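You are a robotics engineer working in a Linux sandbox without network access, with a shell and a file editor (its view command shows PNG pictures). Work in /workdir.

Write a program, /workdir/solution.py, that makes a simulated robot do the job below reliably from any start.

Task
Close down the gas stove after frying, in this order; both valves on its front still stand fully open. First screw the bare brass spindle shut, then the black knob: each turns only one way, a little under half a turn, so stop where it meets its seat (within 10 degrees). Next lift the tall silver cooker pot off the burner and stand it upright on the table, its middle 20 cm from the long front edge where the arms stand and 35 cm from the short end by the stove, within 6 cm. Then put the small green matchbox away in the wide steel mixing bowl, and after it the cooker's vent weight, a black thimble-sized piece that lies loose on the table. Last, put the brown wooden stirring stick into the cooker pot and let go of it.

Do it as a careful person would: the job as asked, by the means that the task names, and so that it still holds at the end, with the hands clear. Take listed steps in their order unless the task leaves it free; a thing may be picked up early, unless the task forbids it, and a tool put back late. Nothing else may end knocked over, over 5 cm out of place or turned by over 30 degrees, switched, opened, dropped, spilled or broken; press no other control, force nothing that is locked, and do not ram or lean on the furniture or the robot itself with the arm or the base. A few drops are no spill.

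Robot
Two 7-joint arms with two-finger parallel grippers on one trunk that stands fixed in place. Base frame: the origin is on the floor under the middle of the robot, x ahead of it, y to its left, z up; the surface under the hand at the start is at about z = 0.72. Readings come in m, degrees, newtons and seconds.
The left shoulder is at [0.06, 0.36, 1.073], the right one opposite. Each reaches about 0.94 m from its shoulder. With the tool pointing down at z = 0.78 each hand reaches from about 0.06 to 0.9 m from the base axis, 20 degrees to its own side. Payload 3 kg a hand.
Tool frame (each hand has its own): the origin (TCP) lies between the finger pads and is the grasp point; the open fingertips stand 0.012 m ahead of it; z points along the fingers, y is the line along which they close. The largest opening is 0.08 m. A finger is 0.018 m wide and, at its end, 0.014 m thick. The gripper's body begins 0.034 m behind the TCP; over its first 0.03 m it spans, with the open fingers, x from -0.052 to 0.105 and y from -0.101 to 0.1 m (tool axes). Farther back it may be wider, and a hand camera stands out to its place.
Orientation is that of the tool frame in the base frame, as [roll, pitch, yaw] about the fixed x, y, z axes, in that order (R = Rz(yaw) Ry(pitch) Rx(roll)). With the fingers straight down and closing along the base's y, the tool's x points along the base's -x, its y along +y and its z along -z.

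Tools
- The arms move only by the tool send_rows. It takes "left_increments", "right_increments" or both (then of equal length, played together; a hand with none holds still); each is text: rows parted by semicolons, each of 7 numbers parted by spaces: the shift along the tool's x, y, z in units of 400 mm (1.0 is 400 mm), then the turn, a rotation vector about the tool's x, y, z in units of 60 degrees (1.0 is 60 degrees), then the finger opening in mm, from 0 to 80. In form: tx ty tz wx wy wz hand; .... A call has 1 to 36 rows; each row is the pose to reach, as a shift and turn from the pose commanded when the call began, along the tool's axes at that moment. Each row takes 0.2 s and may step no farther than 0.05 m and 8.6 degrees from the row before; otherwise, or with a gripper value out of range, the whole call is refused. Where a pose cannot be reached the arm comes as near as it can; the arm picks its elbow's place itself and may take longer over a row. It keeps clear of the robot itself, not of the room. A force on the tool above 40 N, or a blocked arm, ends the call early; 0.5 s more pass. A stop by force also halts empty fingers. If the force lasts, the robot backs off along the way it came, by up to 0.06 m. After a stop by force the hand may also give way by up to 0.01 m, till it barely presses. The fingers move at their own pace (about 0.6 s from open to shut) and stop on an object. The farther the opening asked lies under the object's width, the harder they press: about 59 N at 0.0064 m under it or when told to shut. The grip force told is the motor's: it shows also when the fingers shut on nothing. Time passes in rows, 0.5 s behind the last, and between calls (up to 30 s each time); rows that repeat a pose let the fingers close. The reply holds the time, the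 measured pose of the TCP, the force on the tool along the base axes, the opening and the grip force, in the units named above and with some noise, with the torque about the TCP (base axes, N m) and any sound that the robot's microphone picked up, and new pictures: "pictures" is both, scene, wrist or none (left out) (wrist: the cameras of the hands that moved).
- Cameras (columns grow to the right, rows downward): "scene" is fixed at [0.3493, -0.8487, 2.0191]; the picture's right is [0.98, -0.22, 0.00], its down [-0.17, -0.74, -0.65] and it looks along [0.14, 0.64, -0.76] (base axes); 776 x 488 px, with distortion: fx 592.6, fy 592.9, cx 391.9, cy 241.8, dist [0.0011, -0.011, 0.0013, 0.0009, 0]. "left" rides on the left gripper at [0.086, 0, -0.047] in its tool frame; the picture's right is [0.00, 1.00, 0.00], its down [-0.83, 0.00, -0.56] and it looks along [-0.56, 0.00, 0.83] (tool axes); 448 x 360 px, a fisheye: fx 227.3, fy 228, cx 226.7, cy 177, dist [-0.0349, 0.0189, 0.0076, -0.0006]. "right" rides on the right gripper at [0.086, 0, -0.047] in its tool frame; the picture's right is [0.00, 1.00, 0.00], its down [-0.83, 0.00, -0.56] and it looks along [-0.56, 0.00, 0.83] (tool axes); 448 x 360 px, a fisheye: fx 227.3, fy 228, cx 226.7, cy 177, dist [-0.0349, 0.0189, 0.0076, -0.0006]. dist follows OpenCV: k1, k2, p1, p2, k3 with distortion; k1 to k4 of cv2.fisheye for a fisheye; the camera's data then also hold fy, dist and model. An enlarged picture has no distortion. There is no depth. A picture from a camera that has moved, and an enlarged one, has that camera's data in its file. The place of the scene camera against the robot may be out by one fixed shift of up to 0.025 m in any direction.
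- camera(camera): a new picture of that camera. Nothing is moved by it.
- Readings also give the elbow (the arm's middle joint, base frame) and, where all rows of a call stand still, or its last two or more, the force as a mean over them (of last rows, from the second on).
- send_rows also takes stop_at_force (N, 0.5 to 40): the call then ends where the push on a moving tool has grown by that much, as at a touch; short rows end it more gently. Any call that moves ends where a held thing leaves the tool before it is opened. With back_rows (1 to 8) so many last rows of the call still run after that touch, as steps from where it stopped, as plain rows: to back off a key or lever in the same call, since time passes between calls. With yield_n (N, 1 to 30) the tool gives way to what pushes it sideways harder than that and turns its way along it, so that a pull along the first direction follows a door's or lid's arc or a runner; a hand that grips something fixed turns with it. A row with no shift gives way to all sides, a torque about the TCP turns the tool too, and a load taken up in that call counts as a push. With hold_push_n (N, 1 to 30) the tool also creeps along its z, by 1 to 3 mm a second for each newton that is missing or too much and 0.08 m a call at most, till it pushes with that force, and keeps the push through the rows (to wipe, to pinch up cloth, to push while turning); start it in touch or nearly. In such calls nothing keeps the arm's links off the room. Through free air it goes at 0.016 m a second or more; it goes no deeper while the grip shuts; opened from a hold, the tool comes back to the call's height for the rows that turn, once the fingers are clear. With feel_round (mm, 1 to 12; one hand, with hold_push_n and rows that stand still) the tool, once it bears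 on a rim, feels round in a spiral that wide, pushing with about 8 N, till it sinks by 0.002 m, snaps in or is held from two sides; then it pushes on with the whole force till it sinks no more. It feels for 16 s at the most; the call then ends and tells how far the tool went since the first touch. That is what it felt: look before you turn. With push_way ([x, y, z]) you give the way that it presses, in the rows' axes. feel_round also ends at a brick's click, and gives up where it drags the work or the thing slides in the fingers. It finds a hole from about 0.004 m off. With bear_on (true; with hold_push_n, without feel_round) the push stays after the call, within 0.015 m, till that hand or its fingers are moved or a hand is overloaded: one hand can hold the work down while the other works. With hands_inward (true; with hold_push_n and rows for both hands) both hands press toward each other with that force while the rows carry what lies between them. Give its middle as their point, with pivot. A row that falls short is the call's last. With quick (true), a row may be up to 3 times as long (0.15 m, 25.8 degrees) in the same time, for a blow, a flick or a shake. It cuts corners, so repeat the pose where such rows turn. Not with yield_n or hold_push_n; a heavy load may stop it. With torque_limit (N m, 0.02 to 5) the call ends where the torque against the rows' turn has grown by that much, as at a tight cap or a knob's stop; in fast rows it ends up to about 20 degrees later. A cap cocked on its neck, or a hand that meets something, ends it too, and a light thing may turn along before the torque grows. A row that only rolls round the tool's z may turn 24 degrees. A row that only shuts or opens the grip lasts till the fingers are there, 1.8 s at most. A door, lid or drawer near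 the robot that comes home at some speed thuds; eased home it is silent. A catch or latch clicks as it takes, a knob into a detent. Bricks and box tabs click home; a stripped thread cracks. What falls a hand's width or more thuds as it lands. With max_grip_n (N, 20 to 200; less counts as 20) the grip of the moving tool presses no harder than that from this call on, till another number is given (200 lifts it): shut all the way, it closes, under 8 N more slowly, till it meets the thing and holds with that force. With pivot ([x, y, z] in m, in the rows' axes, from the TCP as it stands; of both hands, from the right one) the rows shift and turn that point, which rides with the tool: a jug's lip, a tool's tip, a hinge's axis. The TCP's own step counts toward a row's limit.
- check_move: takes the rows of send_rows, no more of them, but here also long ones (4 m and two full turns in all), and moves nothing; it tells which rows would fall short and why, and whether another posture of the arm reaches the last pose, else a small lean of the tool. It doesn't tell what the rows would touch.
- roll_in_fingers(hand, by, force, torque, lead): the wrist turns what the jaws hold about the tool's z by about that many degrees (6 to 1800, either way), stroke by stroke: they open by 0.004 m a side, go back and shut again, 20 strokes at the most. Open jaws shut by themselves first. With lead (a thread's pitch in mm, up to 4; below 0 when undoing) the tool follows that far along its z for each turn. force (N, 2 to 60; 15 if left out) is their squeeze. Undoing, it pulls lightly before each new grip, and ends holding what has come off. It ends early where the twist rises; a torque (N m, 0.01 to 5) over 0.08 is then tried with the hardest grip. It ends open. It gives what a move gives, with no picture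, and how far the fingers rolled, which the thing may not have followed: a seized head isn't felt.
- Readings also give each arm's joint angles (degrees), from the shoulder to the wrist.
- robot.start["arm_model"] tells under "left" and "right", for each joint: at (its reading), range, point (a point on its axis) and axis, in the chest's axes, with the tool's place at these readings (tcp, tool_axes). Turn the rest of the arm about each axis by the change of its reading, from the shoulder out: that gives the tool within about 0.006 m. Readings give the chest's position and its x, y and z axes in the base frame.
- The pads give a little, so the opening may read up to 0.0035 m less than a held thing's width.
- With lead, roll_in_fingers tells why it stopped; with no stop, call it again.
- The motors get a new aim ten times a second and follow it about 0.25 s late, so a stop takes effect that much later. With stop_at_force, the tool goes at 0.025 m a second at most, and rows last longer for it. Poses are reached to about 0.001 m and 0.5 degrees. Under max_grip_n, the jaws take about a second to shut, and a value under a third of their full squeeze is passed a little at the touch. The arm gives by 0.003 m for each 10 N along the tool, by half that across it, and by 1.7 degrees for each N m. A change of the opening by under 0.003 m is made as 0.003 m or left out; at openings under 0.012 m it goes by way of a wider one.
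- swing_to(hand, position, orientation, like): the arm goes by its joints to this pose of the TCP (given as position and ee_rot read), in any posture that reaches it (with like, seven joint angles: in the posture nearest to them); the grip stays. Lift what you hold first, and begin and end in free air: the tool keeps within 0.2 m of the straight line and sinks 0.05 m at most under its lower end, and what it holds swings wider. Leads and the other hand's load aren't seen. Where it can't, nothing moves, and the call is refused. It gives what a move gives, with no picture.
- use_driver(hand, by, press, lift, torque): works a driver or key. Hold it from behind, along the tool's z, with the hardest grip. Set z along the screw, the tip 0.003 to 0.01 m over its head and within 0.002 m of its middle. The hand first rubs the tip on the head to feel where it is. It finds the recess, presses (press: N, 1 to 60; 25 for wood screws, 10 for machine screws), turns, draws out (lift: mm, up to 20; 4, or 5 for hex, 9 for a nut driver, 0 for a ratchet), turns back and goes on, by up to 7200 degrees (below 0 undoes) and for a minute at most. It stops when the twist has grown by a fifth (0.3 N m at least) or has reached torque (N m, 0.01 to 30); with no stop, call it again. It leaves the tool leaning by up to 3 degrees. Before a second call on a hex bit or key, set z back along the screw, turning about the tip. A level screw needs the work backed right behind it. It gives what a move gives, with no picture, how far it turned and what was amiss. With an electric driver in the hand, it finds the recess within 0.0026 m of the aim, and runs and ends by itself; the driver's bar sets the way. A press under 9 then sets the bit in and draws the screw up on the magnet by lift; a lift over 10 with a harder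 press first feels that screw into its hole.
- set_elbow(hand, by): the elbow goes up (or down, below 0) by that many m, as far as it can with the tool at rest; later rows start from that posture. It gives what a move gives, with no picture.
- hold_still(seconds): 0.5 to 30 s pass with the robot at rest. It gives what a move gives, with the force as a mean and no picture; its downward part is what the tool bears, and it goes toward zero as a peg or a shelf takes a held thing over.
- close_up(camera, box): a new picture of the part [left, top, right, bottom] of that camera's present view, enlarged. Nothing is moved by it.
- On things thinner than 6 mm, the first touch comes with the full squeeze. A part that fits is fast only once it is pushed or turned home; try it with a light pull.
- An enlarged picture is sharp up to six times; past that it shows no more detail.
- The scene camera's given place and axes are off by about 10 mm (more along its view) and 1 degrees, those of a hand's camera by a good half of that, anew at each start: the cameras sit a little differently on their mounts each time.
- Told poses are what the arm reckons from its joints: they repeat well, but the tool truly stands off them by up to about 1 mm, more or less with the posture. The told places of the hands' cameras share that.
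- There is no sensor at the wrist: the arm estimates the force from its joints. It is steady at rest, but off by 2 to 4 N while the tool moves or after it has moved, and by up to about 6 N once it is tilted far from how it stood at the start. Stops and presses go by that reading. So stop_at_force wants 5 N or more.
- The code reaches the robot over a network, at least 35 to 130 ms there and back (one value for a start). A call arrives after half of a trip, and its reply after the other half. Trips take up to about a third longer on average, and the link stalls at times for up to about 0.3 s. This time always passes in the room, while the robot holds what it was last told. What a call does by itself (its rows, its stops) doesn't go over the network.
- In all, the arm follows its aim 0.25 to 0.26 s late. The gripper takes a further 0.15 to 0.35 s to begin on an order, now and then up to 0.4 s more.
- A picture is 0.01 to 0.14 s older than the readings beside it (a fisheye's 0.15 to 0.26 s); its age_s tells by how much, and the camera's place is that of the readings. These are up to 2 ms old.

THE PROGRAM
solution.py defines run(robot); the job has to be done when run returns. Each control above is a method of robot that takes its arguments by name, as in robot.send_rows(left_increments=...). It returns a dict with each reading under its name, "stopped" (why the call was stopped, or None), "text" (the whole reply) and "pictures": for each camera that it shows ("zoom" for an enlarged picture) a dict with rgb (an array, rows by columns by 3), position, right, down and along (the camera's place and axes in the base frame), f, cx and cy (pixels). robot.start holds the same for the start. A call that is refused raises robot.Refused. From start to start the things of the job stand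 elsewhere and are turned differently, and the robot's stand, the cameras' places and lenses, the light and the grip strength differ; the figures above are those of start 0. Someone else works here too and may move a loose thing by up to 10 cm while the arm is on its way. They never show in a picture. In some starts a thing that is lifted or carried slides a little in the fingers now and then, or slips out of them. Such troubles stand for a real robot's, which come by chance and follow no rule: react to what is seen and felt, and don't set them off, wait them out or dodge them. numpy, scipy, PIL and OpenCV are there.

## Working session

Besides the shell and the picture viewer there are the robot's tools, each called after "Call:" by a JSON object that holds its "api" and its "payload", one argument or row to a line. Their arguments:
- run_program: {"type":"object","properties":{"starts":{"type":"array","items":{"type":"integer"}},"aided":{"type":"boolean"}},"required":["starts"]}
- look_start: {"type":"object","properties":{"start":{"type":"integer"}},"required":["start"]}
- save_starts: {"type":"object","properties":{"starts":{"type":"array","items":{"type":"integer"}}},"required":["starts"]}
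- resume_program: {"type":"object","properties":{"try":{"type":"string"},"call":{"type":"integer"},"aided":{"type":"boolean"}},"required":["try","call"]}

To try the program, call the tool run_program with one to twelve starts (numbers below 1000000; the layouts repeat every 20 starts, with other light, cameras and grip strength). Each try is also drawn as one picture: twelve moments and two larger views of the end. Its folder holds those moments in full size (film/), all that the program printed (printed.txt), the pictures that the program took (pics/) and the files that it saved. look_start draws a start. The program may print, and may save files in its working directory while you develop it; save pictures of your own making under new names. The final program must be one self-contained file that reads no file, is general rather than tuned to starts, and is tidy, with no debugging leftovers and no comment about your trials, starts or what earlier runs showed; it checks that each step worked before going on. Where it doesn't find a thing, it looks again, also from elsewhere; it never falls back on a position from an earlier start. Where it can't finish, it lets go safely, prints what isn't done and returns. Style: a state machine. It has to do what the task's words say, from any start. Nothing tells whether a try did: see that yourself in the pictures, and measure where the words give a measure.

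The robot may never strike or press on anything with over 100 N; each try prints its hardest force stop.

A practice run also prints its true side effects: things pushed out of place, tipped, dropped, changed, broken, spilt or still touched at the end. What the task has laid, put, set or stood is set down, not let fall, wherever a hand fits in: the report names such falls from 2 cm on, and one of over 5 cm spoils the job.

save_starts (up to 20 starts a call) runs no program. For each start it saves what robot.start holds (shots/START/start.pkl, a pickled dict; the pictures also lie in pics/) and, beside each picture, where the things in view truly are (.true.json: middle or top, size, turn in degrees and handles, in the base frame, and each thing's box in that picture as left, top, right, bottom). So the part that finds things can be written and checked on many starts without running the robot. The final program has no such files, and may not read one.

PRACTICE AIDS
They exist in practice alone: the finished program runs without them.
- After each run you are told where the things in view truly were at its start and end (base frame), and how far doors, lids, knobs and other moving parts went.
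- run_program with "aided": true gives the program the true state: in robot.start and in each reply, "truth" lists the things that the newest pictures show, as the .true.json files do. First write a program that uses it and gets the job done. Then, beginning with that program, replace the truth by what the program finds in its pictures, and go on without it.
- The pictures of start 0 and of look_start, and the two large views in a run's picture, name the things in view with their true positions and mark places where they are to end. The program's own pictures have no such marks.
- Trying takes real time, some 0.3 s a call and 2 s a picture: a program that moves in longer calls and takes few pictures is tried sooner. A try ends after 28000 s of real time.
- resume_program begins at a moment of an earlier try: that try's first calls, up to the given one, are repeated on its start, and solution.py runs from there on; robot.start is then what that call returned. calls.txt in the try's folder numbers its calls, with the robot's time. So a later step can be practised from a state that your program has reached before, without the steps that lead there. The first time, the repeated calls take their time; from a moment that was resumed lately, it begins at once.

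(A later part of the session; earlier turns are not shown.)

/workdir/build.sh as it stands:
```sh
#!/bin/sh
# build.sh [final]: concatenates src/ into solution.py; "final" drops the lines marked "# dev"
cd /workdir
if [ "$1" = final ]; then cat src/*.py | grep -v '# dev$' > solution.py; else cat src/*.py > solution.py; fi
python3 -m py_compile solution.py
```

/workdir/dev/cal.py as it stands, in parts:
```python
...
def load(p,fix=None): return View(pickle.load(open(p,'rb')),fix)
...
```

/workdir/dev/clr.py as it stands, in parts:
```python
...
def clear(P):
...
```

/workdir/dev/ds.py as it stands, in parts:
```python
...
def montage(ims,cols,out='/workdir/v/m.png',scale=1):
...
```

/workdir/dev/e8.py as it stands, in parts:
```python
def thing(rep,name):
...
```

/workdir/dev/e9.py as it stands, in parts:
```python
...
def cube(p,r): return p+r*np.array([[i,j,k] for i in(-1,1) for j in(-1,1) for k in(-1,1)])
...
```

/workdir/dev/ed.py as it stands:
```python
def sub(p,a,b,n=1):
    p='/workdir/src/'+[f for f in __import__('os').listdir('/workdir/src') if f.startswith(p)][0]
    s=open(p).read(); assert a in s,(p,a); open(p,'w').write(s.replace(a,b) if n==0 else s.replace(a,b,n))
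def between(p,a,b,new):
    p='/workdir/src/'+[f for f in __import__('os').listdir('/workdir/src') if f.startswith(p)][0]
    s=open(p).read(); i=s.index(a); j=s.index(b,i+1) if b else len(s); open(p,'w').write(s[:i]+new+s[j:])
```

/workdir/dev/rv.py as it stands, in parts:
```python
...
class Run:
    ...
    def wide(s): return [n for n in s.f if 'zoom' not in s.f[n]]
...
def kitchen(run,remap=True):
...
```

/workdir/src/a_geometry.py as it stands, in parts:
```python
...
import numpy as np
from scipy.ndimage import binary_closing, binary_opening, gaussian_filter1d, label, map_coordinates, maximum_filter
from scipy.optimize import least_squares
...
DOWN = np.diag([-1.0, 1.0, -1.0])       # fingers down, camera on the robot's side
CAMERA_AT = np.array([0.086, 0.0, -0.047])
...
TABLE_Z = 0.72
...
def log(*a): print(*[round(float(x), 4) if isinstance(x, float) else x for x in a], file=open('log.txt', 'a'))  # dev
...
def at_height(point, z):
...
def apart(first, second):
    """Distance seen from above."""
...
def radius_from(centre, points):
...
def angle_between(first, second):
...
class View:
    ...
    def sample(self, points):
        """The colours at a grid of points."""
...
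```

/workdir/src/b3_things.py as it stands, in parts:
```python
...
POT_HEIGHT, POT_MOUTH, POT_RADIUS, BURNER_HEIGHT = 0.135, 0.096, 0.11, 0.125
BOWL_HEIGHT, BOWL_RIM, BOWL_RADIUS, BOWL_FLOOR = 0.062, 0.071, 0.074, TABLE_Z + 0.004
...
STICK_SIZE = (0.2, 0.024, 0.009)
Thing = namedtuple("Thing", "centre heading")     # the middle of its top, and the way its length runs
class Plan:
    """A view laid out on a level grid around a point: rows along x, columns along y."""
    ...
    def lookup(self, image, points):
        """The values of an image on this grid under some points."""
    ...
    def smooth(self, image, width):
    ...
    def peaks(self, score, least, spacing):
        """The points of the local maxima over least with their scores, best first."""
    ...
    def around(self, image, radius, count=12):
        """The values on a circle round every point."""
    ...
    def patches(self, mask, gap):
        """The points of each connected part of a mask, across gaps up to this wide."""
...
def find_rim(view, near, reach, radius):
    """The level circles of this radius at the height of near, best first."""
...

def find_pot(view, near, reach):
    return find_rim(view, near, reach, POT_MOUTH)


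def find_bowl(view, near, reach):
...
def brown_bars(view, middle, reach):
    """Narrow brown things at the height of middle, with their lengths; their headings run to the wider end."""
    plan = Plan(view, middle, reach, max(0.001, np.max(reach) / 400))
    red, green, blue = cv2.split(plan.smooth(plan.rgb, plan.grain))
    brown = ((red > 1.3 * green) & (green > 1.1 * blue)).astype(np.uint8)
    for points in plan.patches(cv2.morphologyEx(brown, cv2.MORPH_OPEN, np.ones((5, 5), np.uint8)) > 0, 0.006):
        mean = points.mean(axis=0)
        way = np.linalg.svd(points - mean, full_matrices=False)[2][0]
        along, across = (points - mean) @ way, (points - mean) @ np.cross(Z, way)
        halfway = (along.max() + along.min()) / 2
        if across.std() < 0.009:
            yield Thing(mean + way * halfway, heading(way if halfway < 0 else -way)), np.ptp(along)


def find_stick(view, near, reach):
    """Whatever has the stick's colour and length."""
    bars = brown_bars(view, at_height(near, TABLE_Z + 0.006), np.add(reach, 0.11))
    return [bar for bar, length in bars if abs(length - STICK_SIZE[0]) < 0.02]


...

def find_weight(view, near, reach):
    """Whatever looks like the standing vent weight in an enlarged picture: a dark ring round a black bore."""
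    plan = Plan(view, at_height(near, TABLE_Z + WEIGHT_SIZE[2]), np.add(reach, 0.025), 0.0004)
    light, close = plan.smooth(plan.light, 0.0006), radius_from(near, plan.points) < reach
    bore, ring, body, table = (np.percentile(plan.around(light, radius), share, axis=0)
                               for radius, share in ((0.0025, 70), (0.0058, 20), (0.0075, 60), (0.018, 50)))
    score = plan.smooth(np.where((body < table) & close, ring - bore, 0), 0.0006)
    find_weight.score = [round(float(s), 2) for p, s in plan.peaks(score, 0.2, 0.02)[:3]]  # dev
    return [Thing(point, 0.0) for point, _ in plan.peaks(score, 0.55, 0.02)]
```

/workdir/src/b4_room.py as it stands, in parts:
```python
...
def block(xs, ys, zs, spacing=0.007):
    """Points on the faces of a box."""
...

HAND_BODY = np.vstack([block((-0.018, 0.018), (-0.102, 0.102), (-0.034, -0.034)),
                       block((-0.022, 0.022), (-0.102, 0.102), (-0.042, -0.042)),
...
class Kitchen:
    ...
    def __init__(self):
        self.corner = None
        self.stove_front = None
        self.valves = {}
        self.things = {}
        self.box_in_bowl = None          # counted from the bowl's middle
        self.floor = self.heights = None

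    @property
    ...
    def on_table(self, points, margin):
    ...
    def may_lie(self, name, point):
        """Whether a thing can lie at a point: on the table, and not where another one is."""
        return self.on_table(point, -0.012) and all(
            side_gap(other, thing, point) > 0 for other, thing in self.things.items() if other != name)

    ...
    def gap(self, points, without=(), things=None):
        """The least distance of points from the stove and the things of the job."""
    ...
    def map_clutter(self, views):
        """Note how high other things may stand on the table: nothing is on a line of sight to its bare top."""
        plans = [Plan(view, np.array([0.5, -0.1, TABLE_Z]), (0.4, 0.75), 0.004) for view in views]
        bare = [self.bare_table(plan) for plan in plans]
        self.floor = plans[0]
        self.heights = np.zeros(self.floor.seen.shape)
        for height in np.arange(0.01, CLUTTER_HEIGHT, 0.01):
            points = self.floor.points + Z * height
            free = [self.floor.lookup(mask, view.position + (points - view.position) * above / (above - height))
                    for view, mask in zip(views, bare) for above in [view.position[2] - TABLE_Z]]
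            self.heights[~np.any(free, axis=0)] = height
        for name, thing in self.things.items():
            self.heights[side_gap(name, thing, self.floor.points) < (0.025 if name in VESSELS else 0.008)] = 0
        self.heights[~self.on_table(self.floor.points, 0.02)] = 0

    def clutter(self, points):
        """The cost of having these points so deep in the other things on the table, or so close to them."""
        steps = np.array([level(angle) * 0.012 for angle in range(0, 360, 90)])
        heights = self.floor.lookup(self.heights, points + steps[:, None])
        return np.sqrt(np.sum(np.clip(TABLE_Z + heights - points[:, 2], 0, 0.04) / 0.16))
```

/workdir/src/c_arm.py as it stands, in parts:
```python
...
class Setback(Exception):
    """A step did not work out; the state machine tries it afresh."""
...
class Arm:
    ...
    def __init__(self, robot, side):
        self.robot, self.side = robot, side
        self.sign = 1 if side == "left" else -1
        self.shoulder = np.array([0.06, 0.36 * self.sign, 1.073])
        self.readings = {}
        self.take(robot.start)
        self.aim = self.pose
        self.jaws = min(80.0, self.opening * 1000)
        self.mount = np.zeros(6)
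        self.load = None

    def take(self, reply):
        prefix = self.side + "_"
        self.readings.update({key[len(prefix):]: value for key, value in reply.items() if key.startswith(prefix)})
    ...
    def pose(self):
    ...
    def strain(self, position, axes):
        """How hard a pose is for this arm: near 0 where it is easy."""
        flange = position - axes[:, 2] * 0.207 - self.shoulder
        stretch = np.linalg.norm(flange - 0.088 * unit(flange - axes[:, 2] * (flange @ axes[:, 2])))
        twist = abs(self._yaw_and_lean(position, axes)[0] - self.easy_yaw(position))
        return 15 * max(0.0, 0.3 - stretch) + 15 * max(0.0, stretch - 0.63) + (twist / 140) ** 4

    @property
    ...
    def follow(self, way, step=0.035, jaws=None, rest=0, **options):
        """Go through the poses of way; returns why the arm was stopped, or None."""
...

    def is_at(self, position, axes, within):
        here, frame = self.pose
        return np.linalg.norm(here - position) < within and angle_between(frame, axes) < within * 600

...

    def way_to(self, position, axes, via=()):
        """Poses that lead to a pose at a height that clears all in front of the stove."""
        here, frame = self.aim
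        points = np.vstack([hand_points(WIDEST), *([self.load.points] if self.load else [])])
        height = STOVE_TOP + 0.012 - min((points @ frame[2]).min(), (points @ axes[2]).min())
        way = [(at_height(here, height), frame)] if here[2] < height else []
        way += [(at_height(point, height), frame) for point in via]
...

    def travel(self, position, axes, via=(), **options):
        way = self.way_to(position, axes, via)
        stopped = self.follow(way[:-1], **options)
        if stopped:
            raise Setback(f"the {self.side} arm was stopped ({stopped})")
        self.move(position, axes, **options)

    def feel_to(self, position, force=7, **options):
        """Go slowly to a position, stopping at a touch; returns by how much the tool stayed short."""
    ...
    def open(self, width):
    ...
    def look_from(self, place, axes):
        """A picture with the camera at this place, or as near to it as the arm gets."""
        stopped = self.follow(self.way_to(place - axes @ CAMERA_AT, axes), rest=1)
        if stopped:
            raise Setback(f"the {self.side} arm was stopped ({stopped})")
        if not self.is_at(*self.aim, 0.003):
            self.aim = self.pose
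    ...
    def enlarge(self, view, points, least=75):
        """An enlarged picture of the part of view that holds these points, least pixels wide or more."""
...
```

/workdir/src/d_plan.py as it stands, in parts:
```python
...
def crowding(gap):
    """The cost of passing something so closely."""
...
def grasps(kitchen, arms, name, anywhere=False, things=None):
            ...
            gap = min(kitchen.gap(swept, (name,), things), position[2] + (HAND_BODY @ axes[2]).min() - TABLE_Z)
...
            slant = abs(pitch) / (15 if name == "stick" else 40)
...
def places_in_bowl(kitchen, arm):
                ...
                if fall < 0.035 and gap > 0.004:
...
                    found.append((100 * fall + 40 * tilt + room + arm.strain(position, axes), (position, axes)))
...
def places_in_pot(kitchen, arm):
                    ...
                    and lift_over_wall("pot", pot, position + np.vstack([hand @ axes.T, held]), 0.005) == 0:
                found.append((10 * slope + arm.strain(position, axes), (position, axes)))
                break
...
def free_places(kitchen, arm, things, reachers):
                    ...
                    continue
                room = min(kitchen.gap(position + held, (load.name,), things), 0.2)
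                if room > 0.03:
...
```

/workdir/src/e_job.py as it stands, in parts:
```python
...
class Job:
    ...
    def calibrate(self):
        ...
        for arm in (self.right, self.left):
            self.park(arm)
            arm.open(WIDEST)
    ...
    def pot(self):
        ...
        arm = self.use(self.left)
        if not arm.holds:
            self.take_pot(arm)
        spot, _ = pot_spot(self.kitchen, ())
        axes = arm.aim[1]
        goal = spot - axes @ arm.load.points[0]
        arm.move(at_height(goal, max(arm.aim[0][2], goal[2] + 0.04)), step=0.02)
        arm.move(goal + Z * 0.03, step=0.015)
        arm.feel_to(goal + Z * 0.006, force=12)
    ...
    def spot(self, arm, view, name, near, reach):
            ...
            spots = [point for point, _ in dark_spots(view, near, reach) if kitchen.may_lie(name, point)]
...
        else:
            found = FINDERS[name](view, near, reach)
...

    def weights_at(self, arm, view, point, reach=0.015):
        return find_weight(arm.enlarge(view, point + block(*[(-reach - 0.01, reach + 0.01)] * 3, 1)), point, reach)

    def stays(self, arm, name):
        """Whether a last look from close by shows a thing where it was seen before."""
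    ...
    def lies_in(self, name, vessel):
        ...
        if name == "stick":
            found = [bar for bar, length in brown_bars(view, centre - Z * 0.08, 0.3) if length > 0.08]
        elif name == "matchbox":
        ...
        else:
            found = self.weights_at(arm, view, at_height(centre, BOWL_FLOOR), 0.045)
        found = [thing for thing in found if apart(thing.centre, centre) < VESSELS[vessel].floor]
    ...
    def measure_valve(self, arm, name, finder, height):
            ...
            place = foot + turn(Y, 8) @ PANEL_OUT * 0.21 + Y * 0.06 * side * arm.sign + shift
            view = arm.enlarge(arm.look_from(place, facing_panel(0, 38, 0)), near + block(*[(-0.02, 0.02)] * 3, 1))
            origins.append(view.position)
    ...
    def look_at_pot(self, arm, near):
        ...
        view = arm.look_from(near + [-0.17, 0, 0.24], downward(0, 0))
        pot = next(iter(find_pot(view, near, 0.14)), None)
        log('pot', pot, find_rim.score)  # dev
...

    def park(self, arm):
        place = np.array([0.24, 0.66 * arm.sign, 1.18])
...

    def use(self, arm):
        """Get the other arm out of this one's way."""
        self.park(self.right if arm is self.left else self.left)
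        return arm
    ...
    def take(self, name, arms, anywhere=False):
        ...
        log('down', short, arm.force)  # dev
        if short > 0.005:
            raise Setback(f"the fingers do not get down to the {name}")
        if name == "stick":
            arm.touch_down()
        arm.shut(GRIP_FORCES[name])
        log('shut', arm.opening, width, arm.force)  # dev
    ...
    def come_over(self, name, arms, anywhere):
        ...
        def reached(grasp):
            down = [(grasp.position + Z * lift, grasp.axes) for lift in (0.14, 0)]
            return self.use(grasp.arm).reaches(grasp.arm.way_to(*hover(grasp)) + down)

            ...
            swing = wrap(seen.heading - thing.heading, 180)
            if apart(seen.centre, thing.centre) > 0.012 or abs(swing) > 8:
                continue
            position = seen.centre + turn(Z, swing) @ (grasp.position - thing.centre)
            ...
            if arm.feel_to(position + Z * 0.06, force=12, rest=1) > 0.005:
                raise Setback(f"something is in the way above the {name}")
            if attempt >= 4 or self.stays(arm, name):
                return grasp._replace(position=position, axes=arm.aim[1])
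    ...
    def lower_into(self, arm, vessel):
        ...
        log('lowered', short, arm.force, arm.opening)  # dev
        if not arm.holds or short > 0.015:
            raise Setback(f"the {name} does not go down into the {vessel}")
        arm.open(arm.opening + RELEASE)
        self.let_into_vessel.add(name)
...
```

View /workdir/runs/049_start18/film.png

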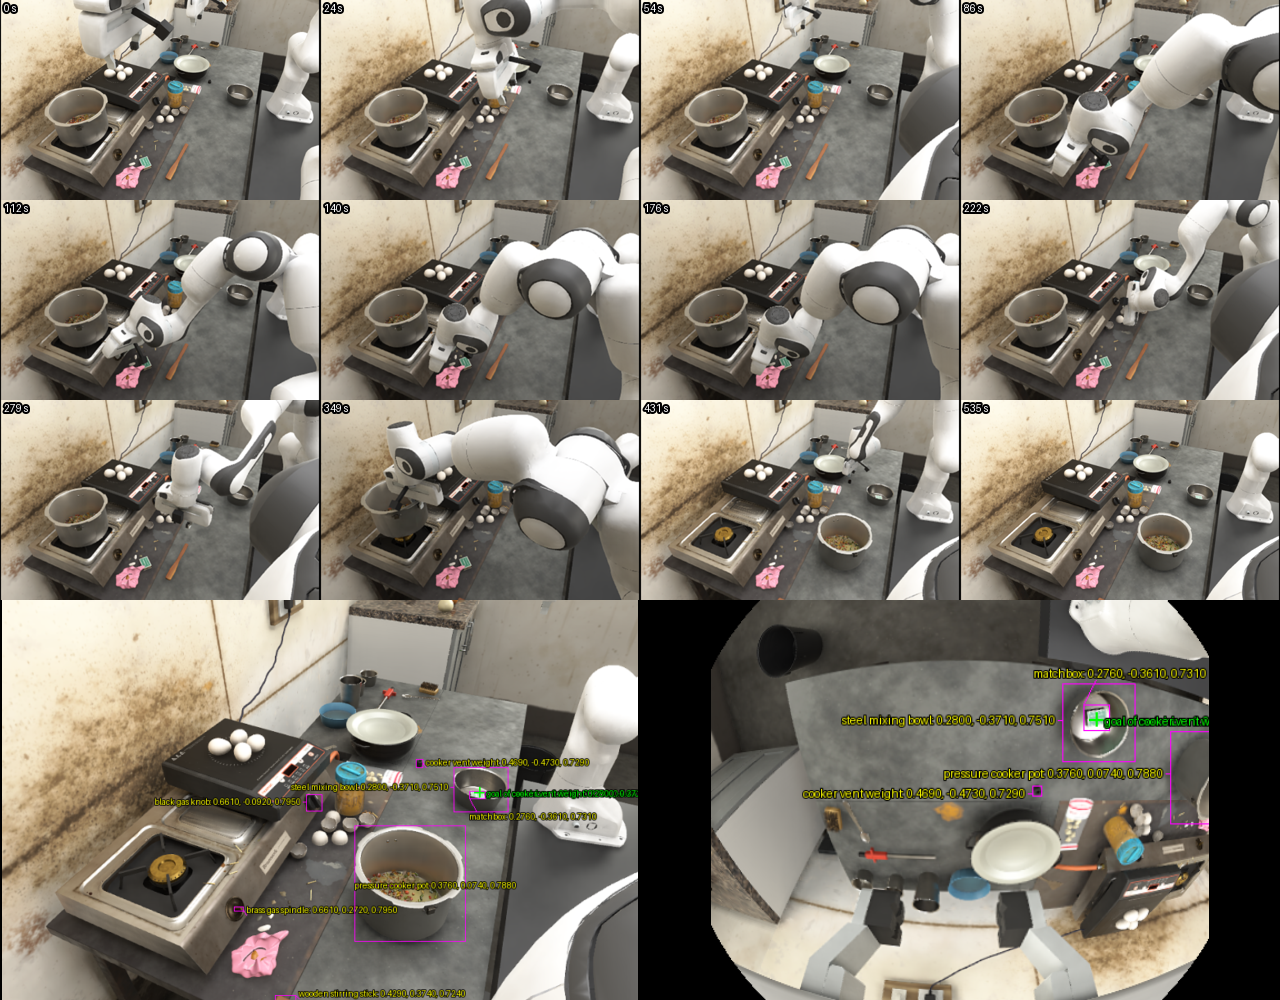

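```bash
cd /workdir && python3 - <<'E'
exec(open('dev/ed.py').read())
sub('b3','''    brown = ((red > 1.3 * green) & (green > 1.1 * blue)).astype(np.uint8)
    for points in plan.patches(cv2.morphologyEx(brown, cv2.MORPH_OPEN, np.ones((5, 5), np.uint8)) > 0, 0.006):
''','''    for points in plan.patches(binary_opening((red > 1.18 * green) & (green > blue), np.ones((6, 6))), 0.004):
''')
sub('b3','''def find_pot(view, near, reach):
    return find_rim(view, near, reach, POT_MOUTH)
''','''def find_pot(view, near, reach):
    """The pot as it stands on the table."""
    return find_rim(view, at_height(near, TABLE_Z + POT_HEIGHT), reach, POT_MOUTH)
''')
sub('e_job','pot = next(iter(find_pot(view, near, 0.14)), None)','pot = next(iter(find_rim(view, near, 0.14, POT_MOUTH)), None)')
sub('b3','''def find_weight(''','''def black_in_bowl(view, centre):
    """Whatever is black and of the weight's size on the bowl's bright floor."""
    plan = Plan(view, at_height(centre, BOWL_FLOOR + 0.01), 0.05, 0.001)
    darkness = np.where(radius_from(centre, plan.points) < 0.042, -plan.smooth(plan.light, 0.004), 0)
    black_in_bowl.score = darkness.max()  # dev
    return [Thing(point, 0.0) for point, _ in plan.peaks(darkness, 1.2, 0.02)]


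def find_weight(''')
sub('e_job','found = self.weights_at(arm, view, at_height(centre, BOWL_FLOOR), 0.045)','found = black_in_bowl(view, centre)')
sub('e_job','brown_bars(view, centre - Z * 0.08, 0.3)','brown_bars(view, centre - Z * 0.08, 0.12)')
sub('b4','''        return self.on_table(point, -0.012) and all(''','''        return self.on_table(point, -0.012) and point[0] < self.stove_front - 0.02 and all(''')
sub('b4','''        self.floor = self.heights = None
''','''        self.floor = self.heights = self.spare = None
        self.blocked = []                # how the tool was turned when it met something on its way down
''')
sub('b4','''    def clutter(self''','''    def was_blocked(self, axes):
        return sum(angle_between(axes, other) < 25 for other in self.blocked)

    def clutter(self''')
sub('b4','''        self.heights[~self.on_table(self.floor.points, 0.02)] = 0
''','''        self.heights[~self.on_table(self.floor.points, 0.025)] = 0
        self.spare = distance_transform_edt(self.heights < 0.025) * self.floor.grain
''')
sub('a_geo','from scipy.ndimage import binary_closing, binary_opening, gaussian_filter1d, label, map_coordinates, maximum_filter','from scipy.ndimage import (binary_closing, binary_opening, distance_transform_edt, gaussian_filter1d, label,\n                           map_coordinates, maximum_filter)')
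sub('d_plan','room = crowding(gap) + kitchen.clutter(position + hand) / 3','room = crowding(gap) + kitchen.clutter(position + hand) / 3 + 3 * kitchen.was_blocked(axes)')
sub('d_plan','room = crowding(gap) + kitchen.clutter(position + hand @ axes.T) / 2','room = crowding(gap) + kitchen.clutter(position + hand @ axes.T) / 2 + 3 * kitchen.was_blocked(axes)')
sub('d_plan','found.append((10 * slope + arm.strain(position, axes), (position, axes)))','found.append((10 * slope + arm.strain(position, axes) + 3 * kitchen.was_blocked(axes), (position, axes)))')
sub('d_plan','''room = min(kitchen.gap(position + held, (load.name,), things), 0.2)''','''room = min(kitchen.gap(position + held, (load.name,), things), 0.2,
                           kitchen.floor.lookup(kitchen.spare, position + held).min())''')
# strain: crossing in front of the other arm
sub('c_arm','''        return 15 * max(0.0, 0.3 - stretch) + 15 * max(0.0, stretch - 0.63) + (twist / 140) ** 4
''','''        across = max(0.0, -self.sign * position[1] - 0.1) * max(0.0, 0.35 - position[0])
        return 15 * max(0.0, 0.3 - stretch) + 15 * max(0.0, stretch - 0.63) + (twist / 140) ** 4 + 70 * across
''')
sub('c_arm','''        self.load = None

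    def take''','''        self.load = None
        self.parked_posture = None

    def take''')
sub('c_arm','''    def feel_to(''','''    def park(self):
        """Go out of the way, and back to the posture of the first time there if the arm has wandered from it."""
        place = np.array([0.35, 0.76 * self.sign, 1.18])
        if apart(self.aim[0], place) < 0.01:
            return
        self.pass_through(self.way_to(place, DOWN), step=0.045)
        angles = self.readings["joint angles"]
        log('park', self.side, angles)  # dev
        self.parked_posture = self.parked_posture or list(angles)
        if np.abs(np.subtract(angles, self.parked_posture)).max() > 70 or not self.is_at(place, DOWN, 0.02):
            self.aim = self.pose
            self.take(self.robot.swing_to(hand=self.side, position=list(place), orientation=[180.0, 0.0, 180.0],
                                          like=self.parked_posture))
            self.aim = self.pose
            log('SWUNG', self.readings['joint angles'], self.pose[0])  # dev

    def feel_to(''')
between('c_arm','    def is_at(','    def way_to(','''    def pass_through(self, way, **options):
        """Go through poses in free air."""
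        stopped = self.follow(way, **options)
        if stopped:
            raise Setback(f"the {self.side} arm was stopped ({stopped})")

    def is_at(self, position, axes, within):
        here, frame = self.pose
        return np.linalg.norm(here - position) < within and angle_between(frame, axes) < within * 600

    def move(self, position, axes=None, within=0.003, **options):
        """Go straight to a pose through free air, and make sure that the tool is there."""
        goal = (np.array(position, float), self.aim[1] if axes is None else axes)
        for _ in range(3):
            self.pass_through([goal], **options)
            if self.is_at(*goal, within):
                return
            log('short', self.side, goal[0], np.round((self.pose[0]-goal[0])*1000,1), round(angle_between(self.pose[1],goal[1]),1), self.readings['joint angles'])  # dev
            self.aim = self.pose
        raise Setback(f"the {self.side} arm does not reach {np.round(goal[0], 2)}")

''')
sub('c_arm','''        way = self.way_to(position, axes, via)
        stopped = self.follow(way[:-1], **options)
        if stopped:
            raise Setback(f"the {self.side} arm was stopped ({stopped})")
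        self.move(position, axes, **options)
''','''        self.pass_through(self.way_to(position, axes, via)[:-1], **options)
        self.move(position, axes, within, **options)
''')
sub('c_arm','def travel(self, position, axes, via=(), **options):','def travel(self, position, axes, via=(), within=0.003, **options):')
sub('c_arm','''        stopped = self.follow(self.way_to(place - axes @ CAMERA_AT, axes), rest=1)
        if stopped:
            raise Setback(f"the {self.side} arm was stopped ({stopped})")
''','''        self.pass_through(self.way_to(place - axes @ CAMERA_AT, axes), rest=1)
''')
between('e_job','    def park(self','    def use(self','')
sub('e_job','self.park(self.right if arm is self.left else self.left)','(self.right if arm is self.left else self.left).park()')
sub('e_job','self.park(arm)','arm.park()',0)
sub('e_job','''        if short > 0.005:
            raise Setback(f"the fingers do not get down to the {name}")
''','''        if short > 0.005:
            self.kitchen.blocked.append(axes)
            raise Setback(f"the fingers do not get down to the {name}")
        self.kitchen.blocked.clear()
''')
sub('e_job','''                raise Setback(f"something is in the way above the {name}")
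''','''                kitchen.blocked.append(grasp.axes)
                raise Setback(f"something is in the way above the {name}")
''')
sub('e_job','''        if not arm.holds or short > 0.015:
            raise Setback(f"the {name} does not go down into the {vessel}")
''','''        if not arm.holds:
            raise Setback(f"the {name} has left the fingers")
        if short > 0.015:
            kitchen.blocked.append(axes)
            raise Setback(f"the {name} does not go down into the {vessel}")
        kitchen.blocked.clear()
''')
sub('e_job','''            down = [(grasp.position + Z * lift, grasp.axes) for lift in (0.14, 0)]
''','''            down = [(grasp.position + Z * lift, grasp.axes) for lift in (0.14, 0, 0.2)]
''')
sub('e_job','''            if apart(seen.centre, thing.centre) > 0.012 or abs(swing) > 8:
''','''            if apart(seen.centre, thing.centre) > (0.012 if attempt else 0.003) or abs(swing) > 8:
''')
sub('e_job','''    def weights_at(self, arm, view, point, reach=0.015):
        return find_weight(arm.enlarge(view, point + block(*[(-reach - 0.01, reach + 0.01)] * 3, 1)), point, reach)

''','')
sub('e_job','''            found = (weight for point in spots[:8] for weight in self.weights_at(arm, view, point))
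''','''            found = (weight for point in spots[:8] for weight in find_weight(arm.enlarge(view, cube(point, 0.025)), point))
''')
sub('e_job','near + block(*[(-0.02, 0.02)] * 3, 1))','cube(near, 0.02))')
sub('b3','def find_weight(view, near, reach):','def find_weight(view, near, reach=0.015):')
sub('b4','''HAND_BODY =''','''def cube(middle, half):
    """The corners of a cube."""
    return middle + block(*[(-half, half)] * 3, spacing=1)


HAND_BODY =''')
E
./build.sh; python3 - <<'E'
exec(open('/workdir/dev/rv.py').read())
for run in sorted(glob.glob('/workdir/runs/049_*')+glob.glob('/workdir/runs/022_*')):
    R=Run(run); K=kitchen(run.split('/')[-1],False); o=[]; p=[]; st=[]
    for n in R.wide():
        v=R[n]
        if n<150: continue
        if abs(v.position[2]-.962)<0.015 and apart(v.position,K.things['bowl'].centre)<0.08:
            b=find_bowl(v,K.things['bowl'].centre,0.1)
            if b: black_in_bowl(v,b[0].centre); o.append((n,round(float(black_in_bowl.score),2)))
        if abs(v.position[2]-1.09)<0.02 and apart(v.position,K.pot_goal)<0.13:
            b=find_pot(v,K.pot_goal,0.1)
            if b: p.append((n,[round(l,2) for _,l in brown_bars(v,b[0].centre-Z*.08,0.12) if l>0.03]))
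    print(run[-11:],o,p)
R=Run('049_start0'); print([[round(l,3) for b,l in brown_bars(R[n],np.array([.3,.28,.726]),0.23) if l>.05] for n in(274,285,296,664,667,720,784,789,792,798)])
E
```

```text
/022_start0 [(502, 0.25), (509, 0.52), (527, 0.32), (533, 1.15)] [(587, []), (593, [0.2])]
022_start12 [(231, 0.14), (238, 0.2), (245, 0.28), (268, 0.45), (275, 1.58)] [(297, [0.07, 0.04]), (304, [0.17, 0.04])]
022_start17 [(244, 0.23), (251, 0.33), (255, 0.51), (268, 0.35), (274, 1.51)] [(315, []), (321, [0.2, 0.04])]
022_start18 [] []
/022_start3 [] []
/022_start8 [(223, 0.24), (230, 0.39), (247, 0.35), (254, 0.78)] [(298, []), (305, [0.2])]
/049_start0 [(229, 0.2), (237, 0.22), (256, 0.38), (264, 1.81)] [(702, [0.04]), (704, [])]
49_start101 [(318, 0.42), (325, 0.38), (332, 0.47), (339, 0.41), (347, 1.66)] []
49_start105 [(310, 0.24), (318, 0.23), (325, 0.29), (332, 0.22)] [(371, []), (379, []), (381, [0.19, 0.03])]
049_start11 [(252, 0.26), (254, 0.19), (273, 0.18), (282, 0.41), (300, 0.43), (309, 1.9)] [(350, []), (357, [0.18, 0.05])]
049_start18 [(286, 0.35)] []
/049_start3 [(250, 0.3), (279, 0.36), (286, 0.36), (294, 0.36), (301, 0.38), (309, 1.72), (312, 1.38), (435, 1.8), (439, 1.2), (573, 1.67)] []
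[[0.2], [0.198], [0.198], [0.203], [0.129], [0.204], [0.21], [0.221], [0.07], [0.222]]
```

```bash
cd /workdir && python3 - <<'E'
exec(open('dev/ed.py').read())
sub('b3','''    for points in plan.patches(binary_opening((red > 1.18 * green) & (green > blue), np.ones((6, 6))), 0.004):
''','''    brown = (red > 1.18 * green + 0.03) & (green > blue)
    for points in plan.patches(binary_opening(brown, np.ones((6, 6))), 0.004):
''')
sub('b3','''    darkness = np.where(radius_from(centre, plan.points) < 0.042, -plan.smooth(plan.light, 0.004), 0)
''','''    floor = radius_from(centre, plan.points) < 0.043
    darkness = (np.percentile(plan.light[floor], 70) - plan.smooth(plan.light, 0.004)) * floor
''')
E
python3 - <<'E'
exec(open('/workdir/dev/rv.py').read())
ims=[]
for run in sorted(glob.glob('/workdir/runs/049_*')+glob.glob('/workdir/runs/022_*')):
    R=Run(run); K=kitchen(run.split('/')[-1],False); o=[]; p=[]; st=[]
    for n in R.wide():
        v=R[n]
        if n<150: continue
        if abs(v.position[2]-.962)<0.015 and apart(v.position,K.things['bowl'].centre)<0.1:
            b=find_bowl(v,K.things['bowl'].centre,0.1)
            if b:
                black_in_bowl(v,b[0].centre); o.append((n,round(float(black_in_bowl.score),2)))
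                if 0.68<black_in_bowl.score<1.7: ims.append(cv2.resize(v.sample(Plan(v,at_height(b[0].centre,.734),0.06,0.001).points),(200,200))); cv2.putText(ims[-1],f'{black_in_bowl.score:.2f}',(5,20),0,0.7,(255,255,0),2)
        if abs(v.position[2]-1.09)<0.02 and apart(v.position,K.pot_goal)<0.13:
            b=find_pot(v,K.pot_goal,0.1)
            if b: p.append((n,[round(l,2) for _,l in brown_bars(v,b[0].centre-Z*.08,0.12) if l>0.03]))
    print(run[-11:],o,p)
montage(ims,7)
R=Run('049_start0'); print([[round(l,3) for b,l in brown_bars(R[n],np.array([.3,.28,.726]),0.23) if l>.05] for n in(274,285,296,664,667,720,784,789,792,798)])
E
```

```text
/022_start0 [(502, 0.39), (509, 0.71), (527, 0.41), (533, 1.27)] [(587, []), (593, [0.19])]
022_start12 [(231, 0.33), (238, 0.37), (245, 0.49), (268, 0.53), (275, 1.71)] [(297, [0.04]), (304, [0.16, 0.03])]
022_start17 [(244, 0.42), (251, 0.55), (255, 0.66), (268, 0.54), (274, 1.75)] [(315, []), (321, [0.19, 0.04])]
022_start18 [] []
/022_start3 [] []
/022_start8 [(223, 0.31), (230, 0.54), (247, 0.49), (254, 0.91)] [(298, []), (305, [0.19])]
/049_start0 [(229, 0.37), (237, 0.35), (256, 0.56), (264, 1.94)] [(702, []), (704, [])]
49_start101 [(318, 0.53), (325, 0.5), (332, 0.59), (339, 0.52), (347, 1.79)] []
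49_start105 [(310, 0.36), (318, 0.37), (325, 0.44), (332, 0.36)] [(371, []), (379, [0.17]), (381, [0.18])]
049_start11 [(252, 0.41), (254, 0.3), (273, 0.35), (282, 0.57), (300, 0.54), (309, 2.04)] [(350, []), (357, [0.18])]
049_start18 [(286, 0.54), (295, 1.21)] []
/049_start3 [(250, 0.62), (279, 0.57), (286, 0.6), (294, 0.6), (301, 0.61), (309, 1.94), (312, 1.51), (435, 2.04), (439, 1.42), (573, 1.79)] []
[[0.199], [0.197], [0.196], [0.201], [0.12], [0.203], [0.209], [0.22], [0.063], [0.221]]
```

View /workdir/v/m.png

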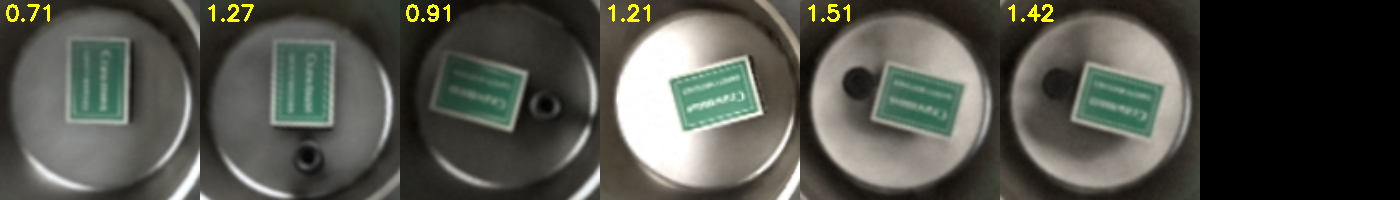

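```bash
cd /workdir && python3 - <<'E'
exec(open('dev/ed.py').read())
between('b3','def black_in_bowl','def find_weight','''def black_in_bowl(view, centre):
    """Whatever is of the weight's size and much darker than the bowl's floor round it."""
    plan = Plan(view, at_height(centre, BOWL_FLOOR + 0.01), 0.07, 0.001)
    ring = np.percentile(plan.around(plan.smooth(plan.light, 0.001), 0.014, 16), 25, axis=0)
    darkness = (ring - plan.smooth(plan.light, 0.004)) * (radius_from(centre, plan.points) < 0.045)
    black_in_bowl.score = darkness.max()  # dev
    return [Thing(point, 0.0) for point, _ in plan.peaks(darkness, 0.4, 0.02)]


''')
sub('b3','abs(length - STICK_SIZE[0]) < 0.02]','abs(length - STICK_SIZE[0]) < 0.025]')
E
python3 - <<'E'
exec(open('/workdir/dev/rv.py').read())
for run in sorted(glob.glob('/workdir/runs/049_*')+glob.glob('/workdir/runs/022_*')):
    R=Run(run); K=kitchen(run.split('/')[-1],False); o=[]
    for n in R.wide():
        v=R[n]
        if n>150 and abs(v.position[2]-.962)<0.015 and apart(v.position,K.things['bowl'].centre)<0.12:
            b=find_bowl(v,K.things['bowl'].centre,0.1)
            if b: black_in_bowl(v,b[0].centre); o.append((n,round(float(black_in_bowl.score),2)))
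    print(run[-11:],o)
E
```

```text
/022_start0 [(502, 0.08), (509, 0.25), (527, 0.31), (533, 0.56)]
022_start12 [(231, 0.06), (238, 0.15), (245, 0.23), (268, 0.2), (275, 1.16)]
022_start17 [(244, 0.08), (251, 0.24), (255, 0.18), (268, 0.23), (274, 0.85)]
022_start18 []
/022_start3 []
/022_start8 [(223, 0.12), (230, 0.22), (247, 0.19), (254, 0.32)]
/049_start0 [(229, 0.07), (237, 0.18), (256, 0.27), (264, 1.76)]
49_start101 [(318, 0.31), (325, 0.34), (332, 0.37), (339, 0.32), (347, 1.64)]
49_start105 [(310, 0.15), (318, 0.17), (325, 0.19), (332, 0.18)]
049_start11 [(252, 0.09), (254, 0.02), (273, 0.07), (282, 0.28), (300, 0.21), (309, 1.86)]
049_start18 [(286, 0.12), (295, 0.22)]
/049_start3 [(250, 0.09), (279, 0.15), (286, 0.19), (294, 0.18), (301, 0.2), (309, 1.86), (312, 1.16), (435, 1.98), (439, 0.75), (573, 1.51)]
```

```bash
cd /workdir && python3 - <<'E'
exec(open('dev/ed.py').read())
sub('b3','plan.peaks(darkness, 0.4, 0.02)','plan.peaks(darkness, 0.6, 0.02)')
sub('e_job','found = black_in_bowl(view, centre)','''floor = at_height(centre, BOWL_FLOOR)
            found = black_in_bowl(view, centre) or find_weight(arm.enlarge(view, cube(floor, 0.055)), floor, 0.045)''')
E
./build.sh
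```

```text
(no output)
```

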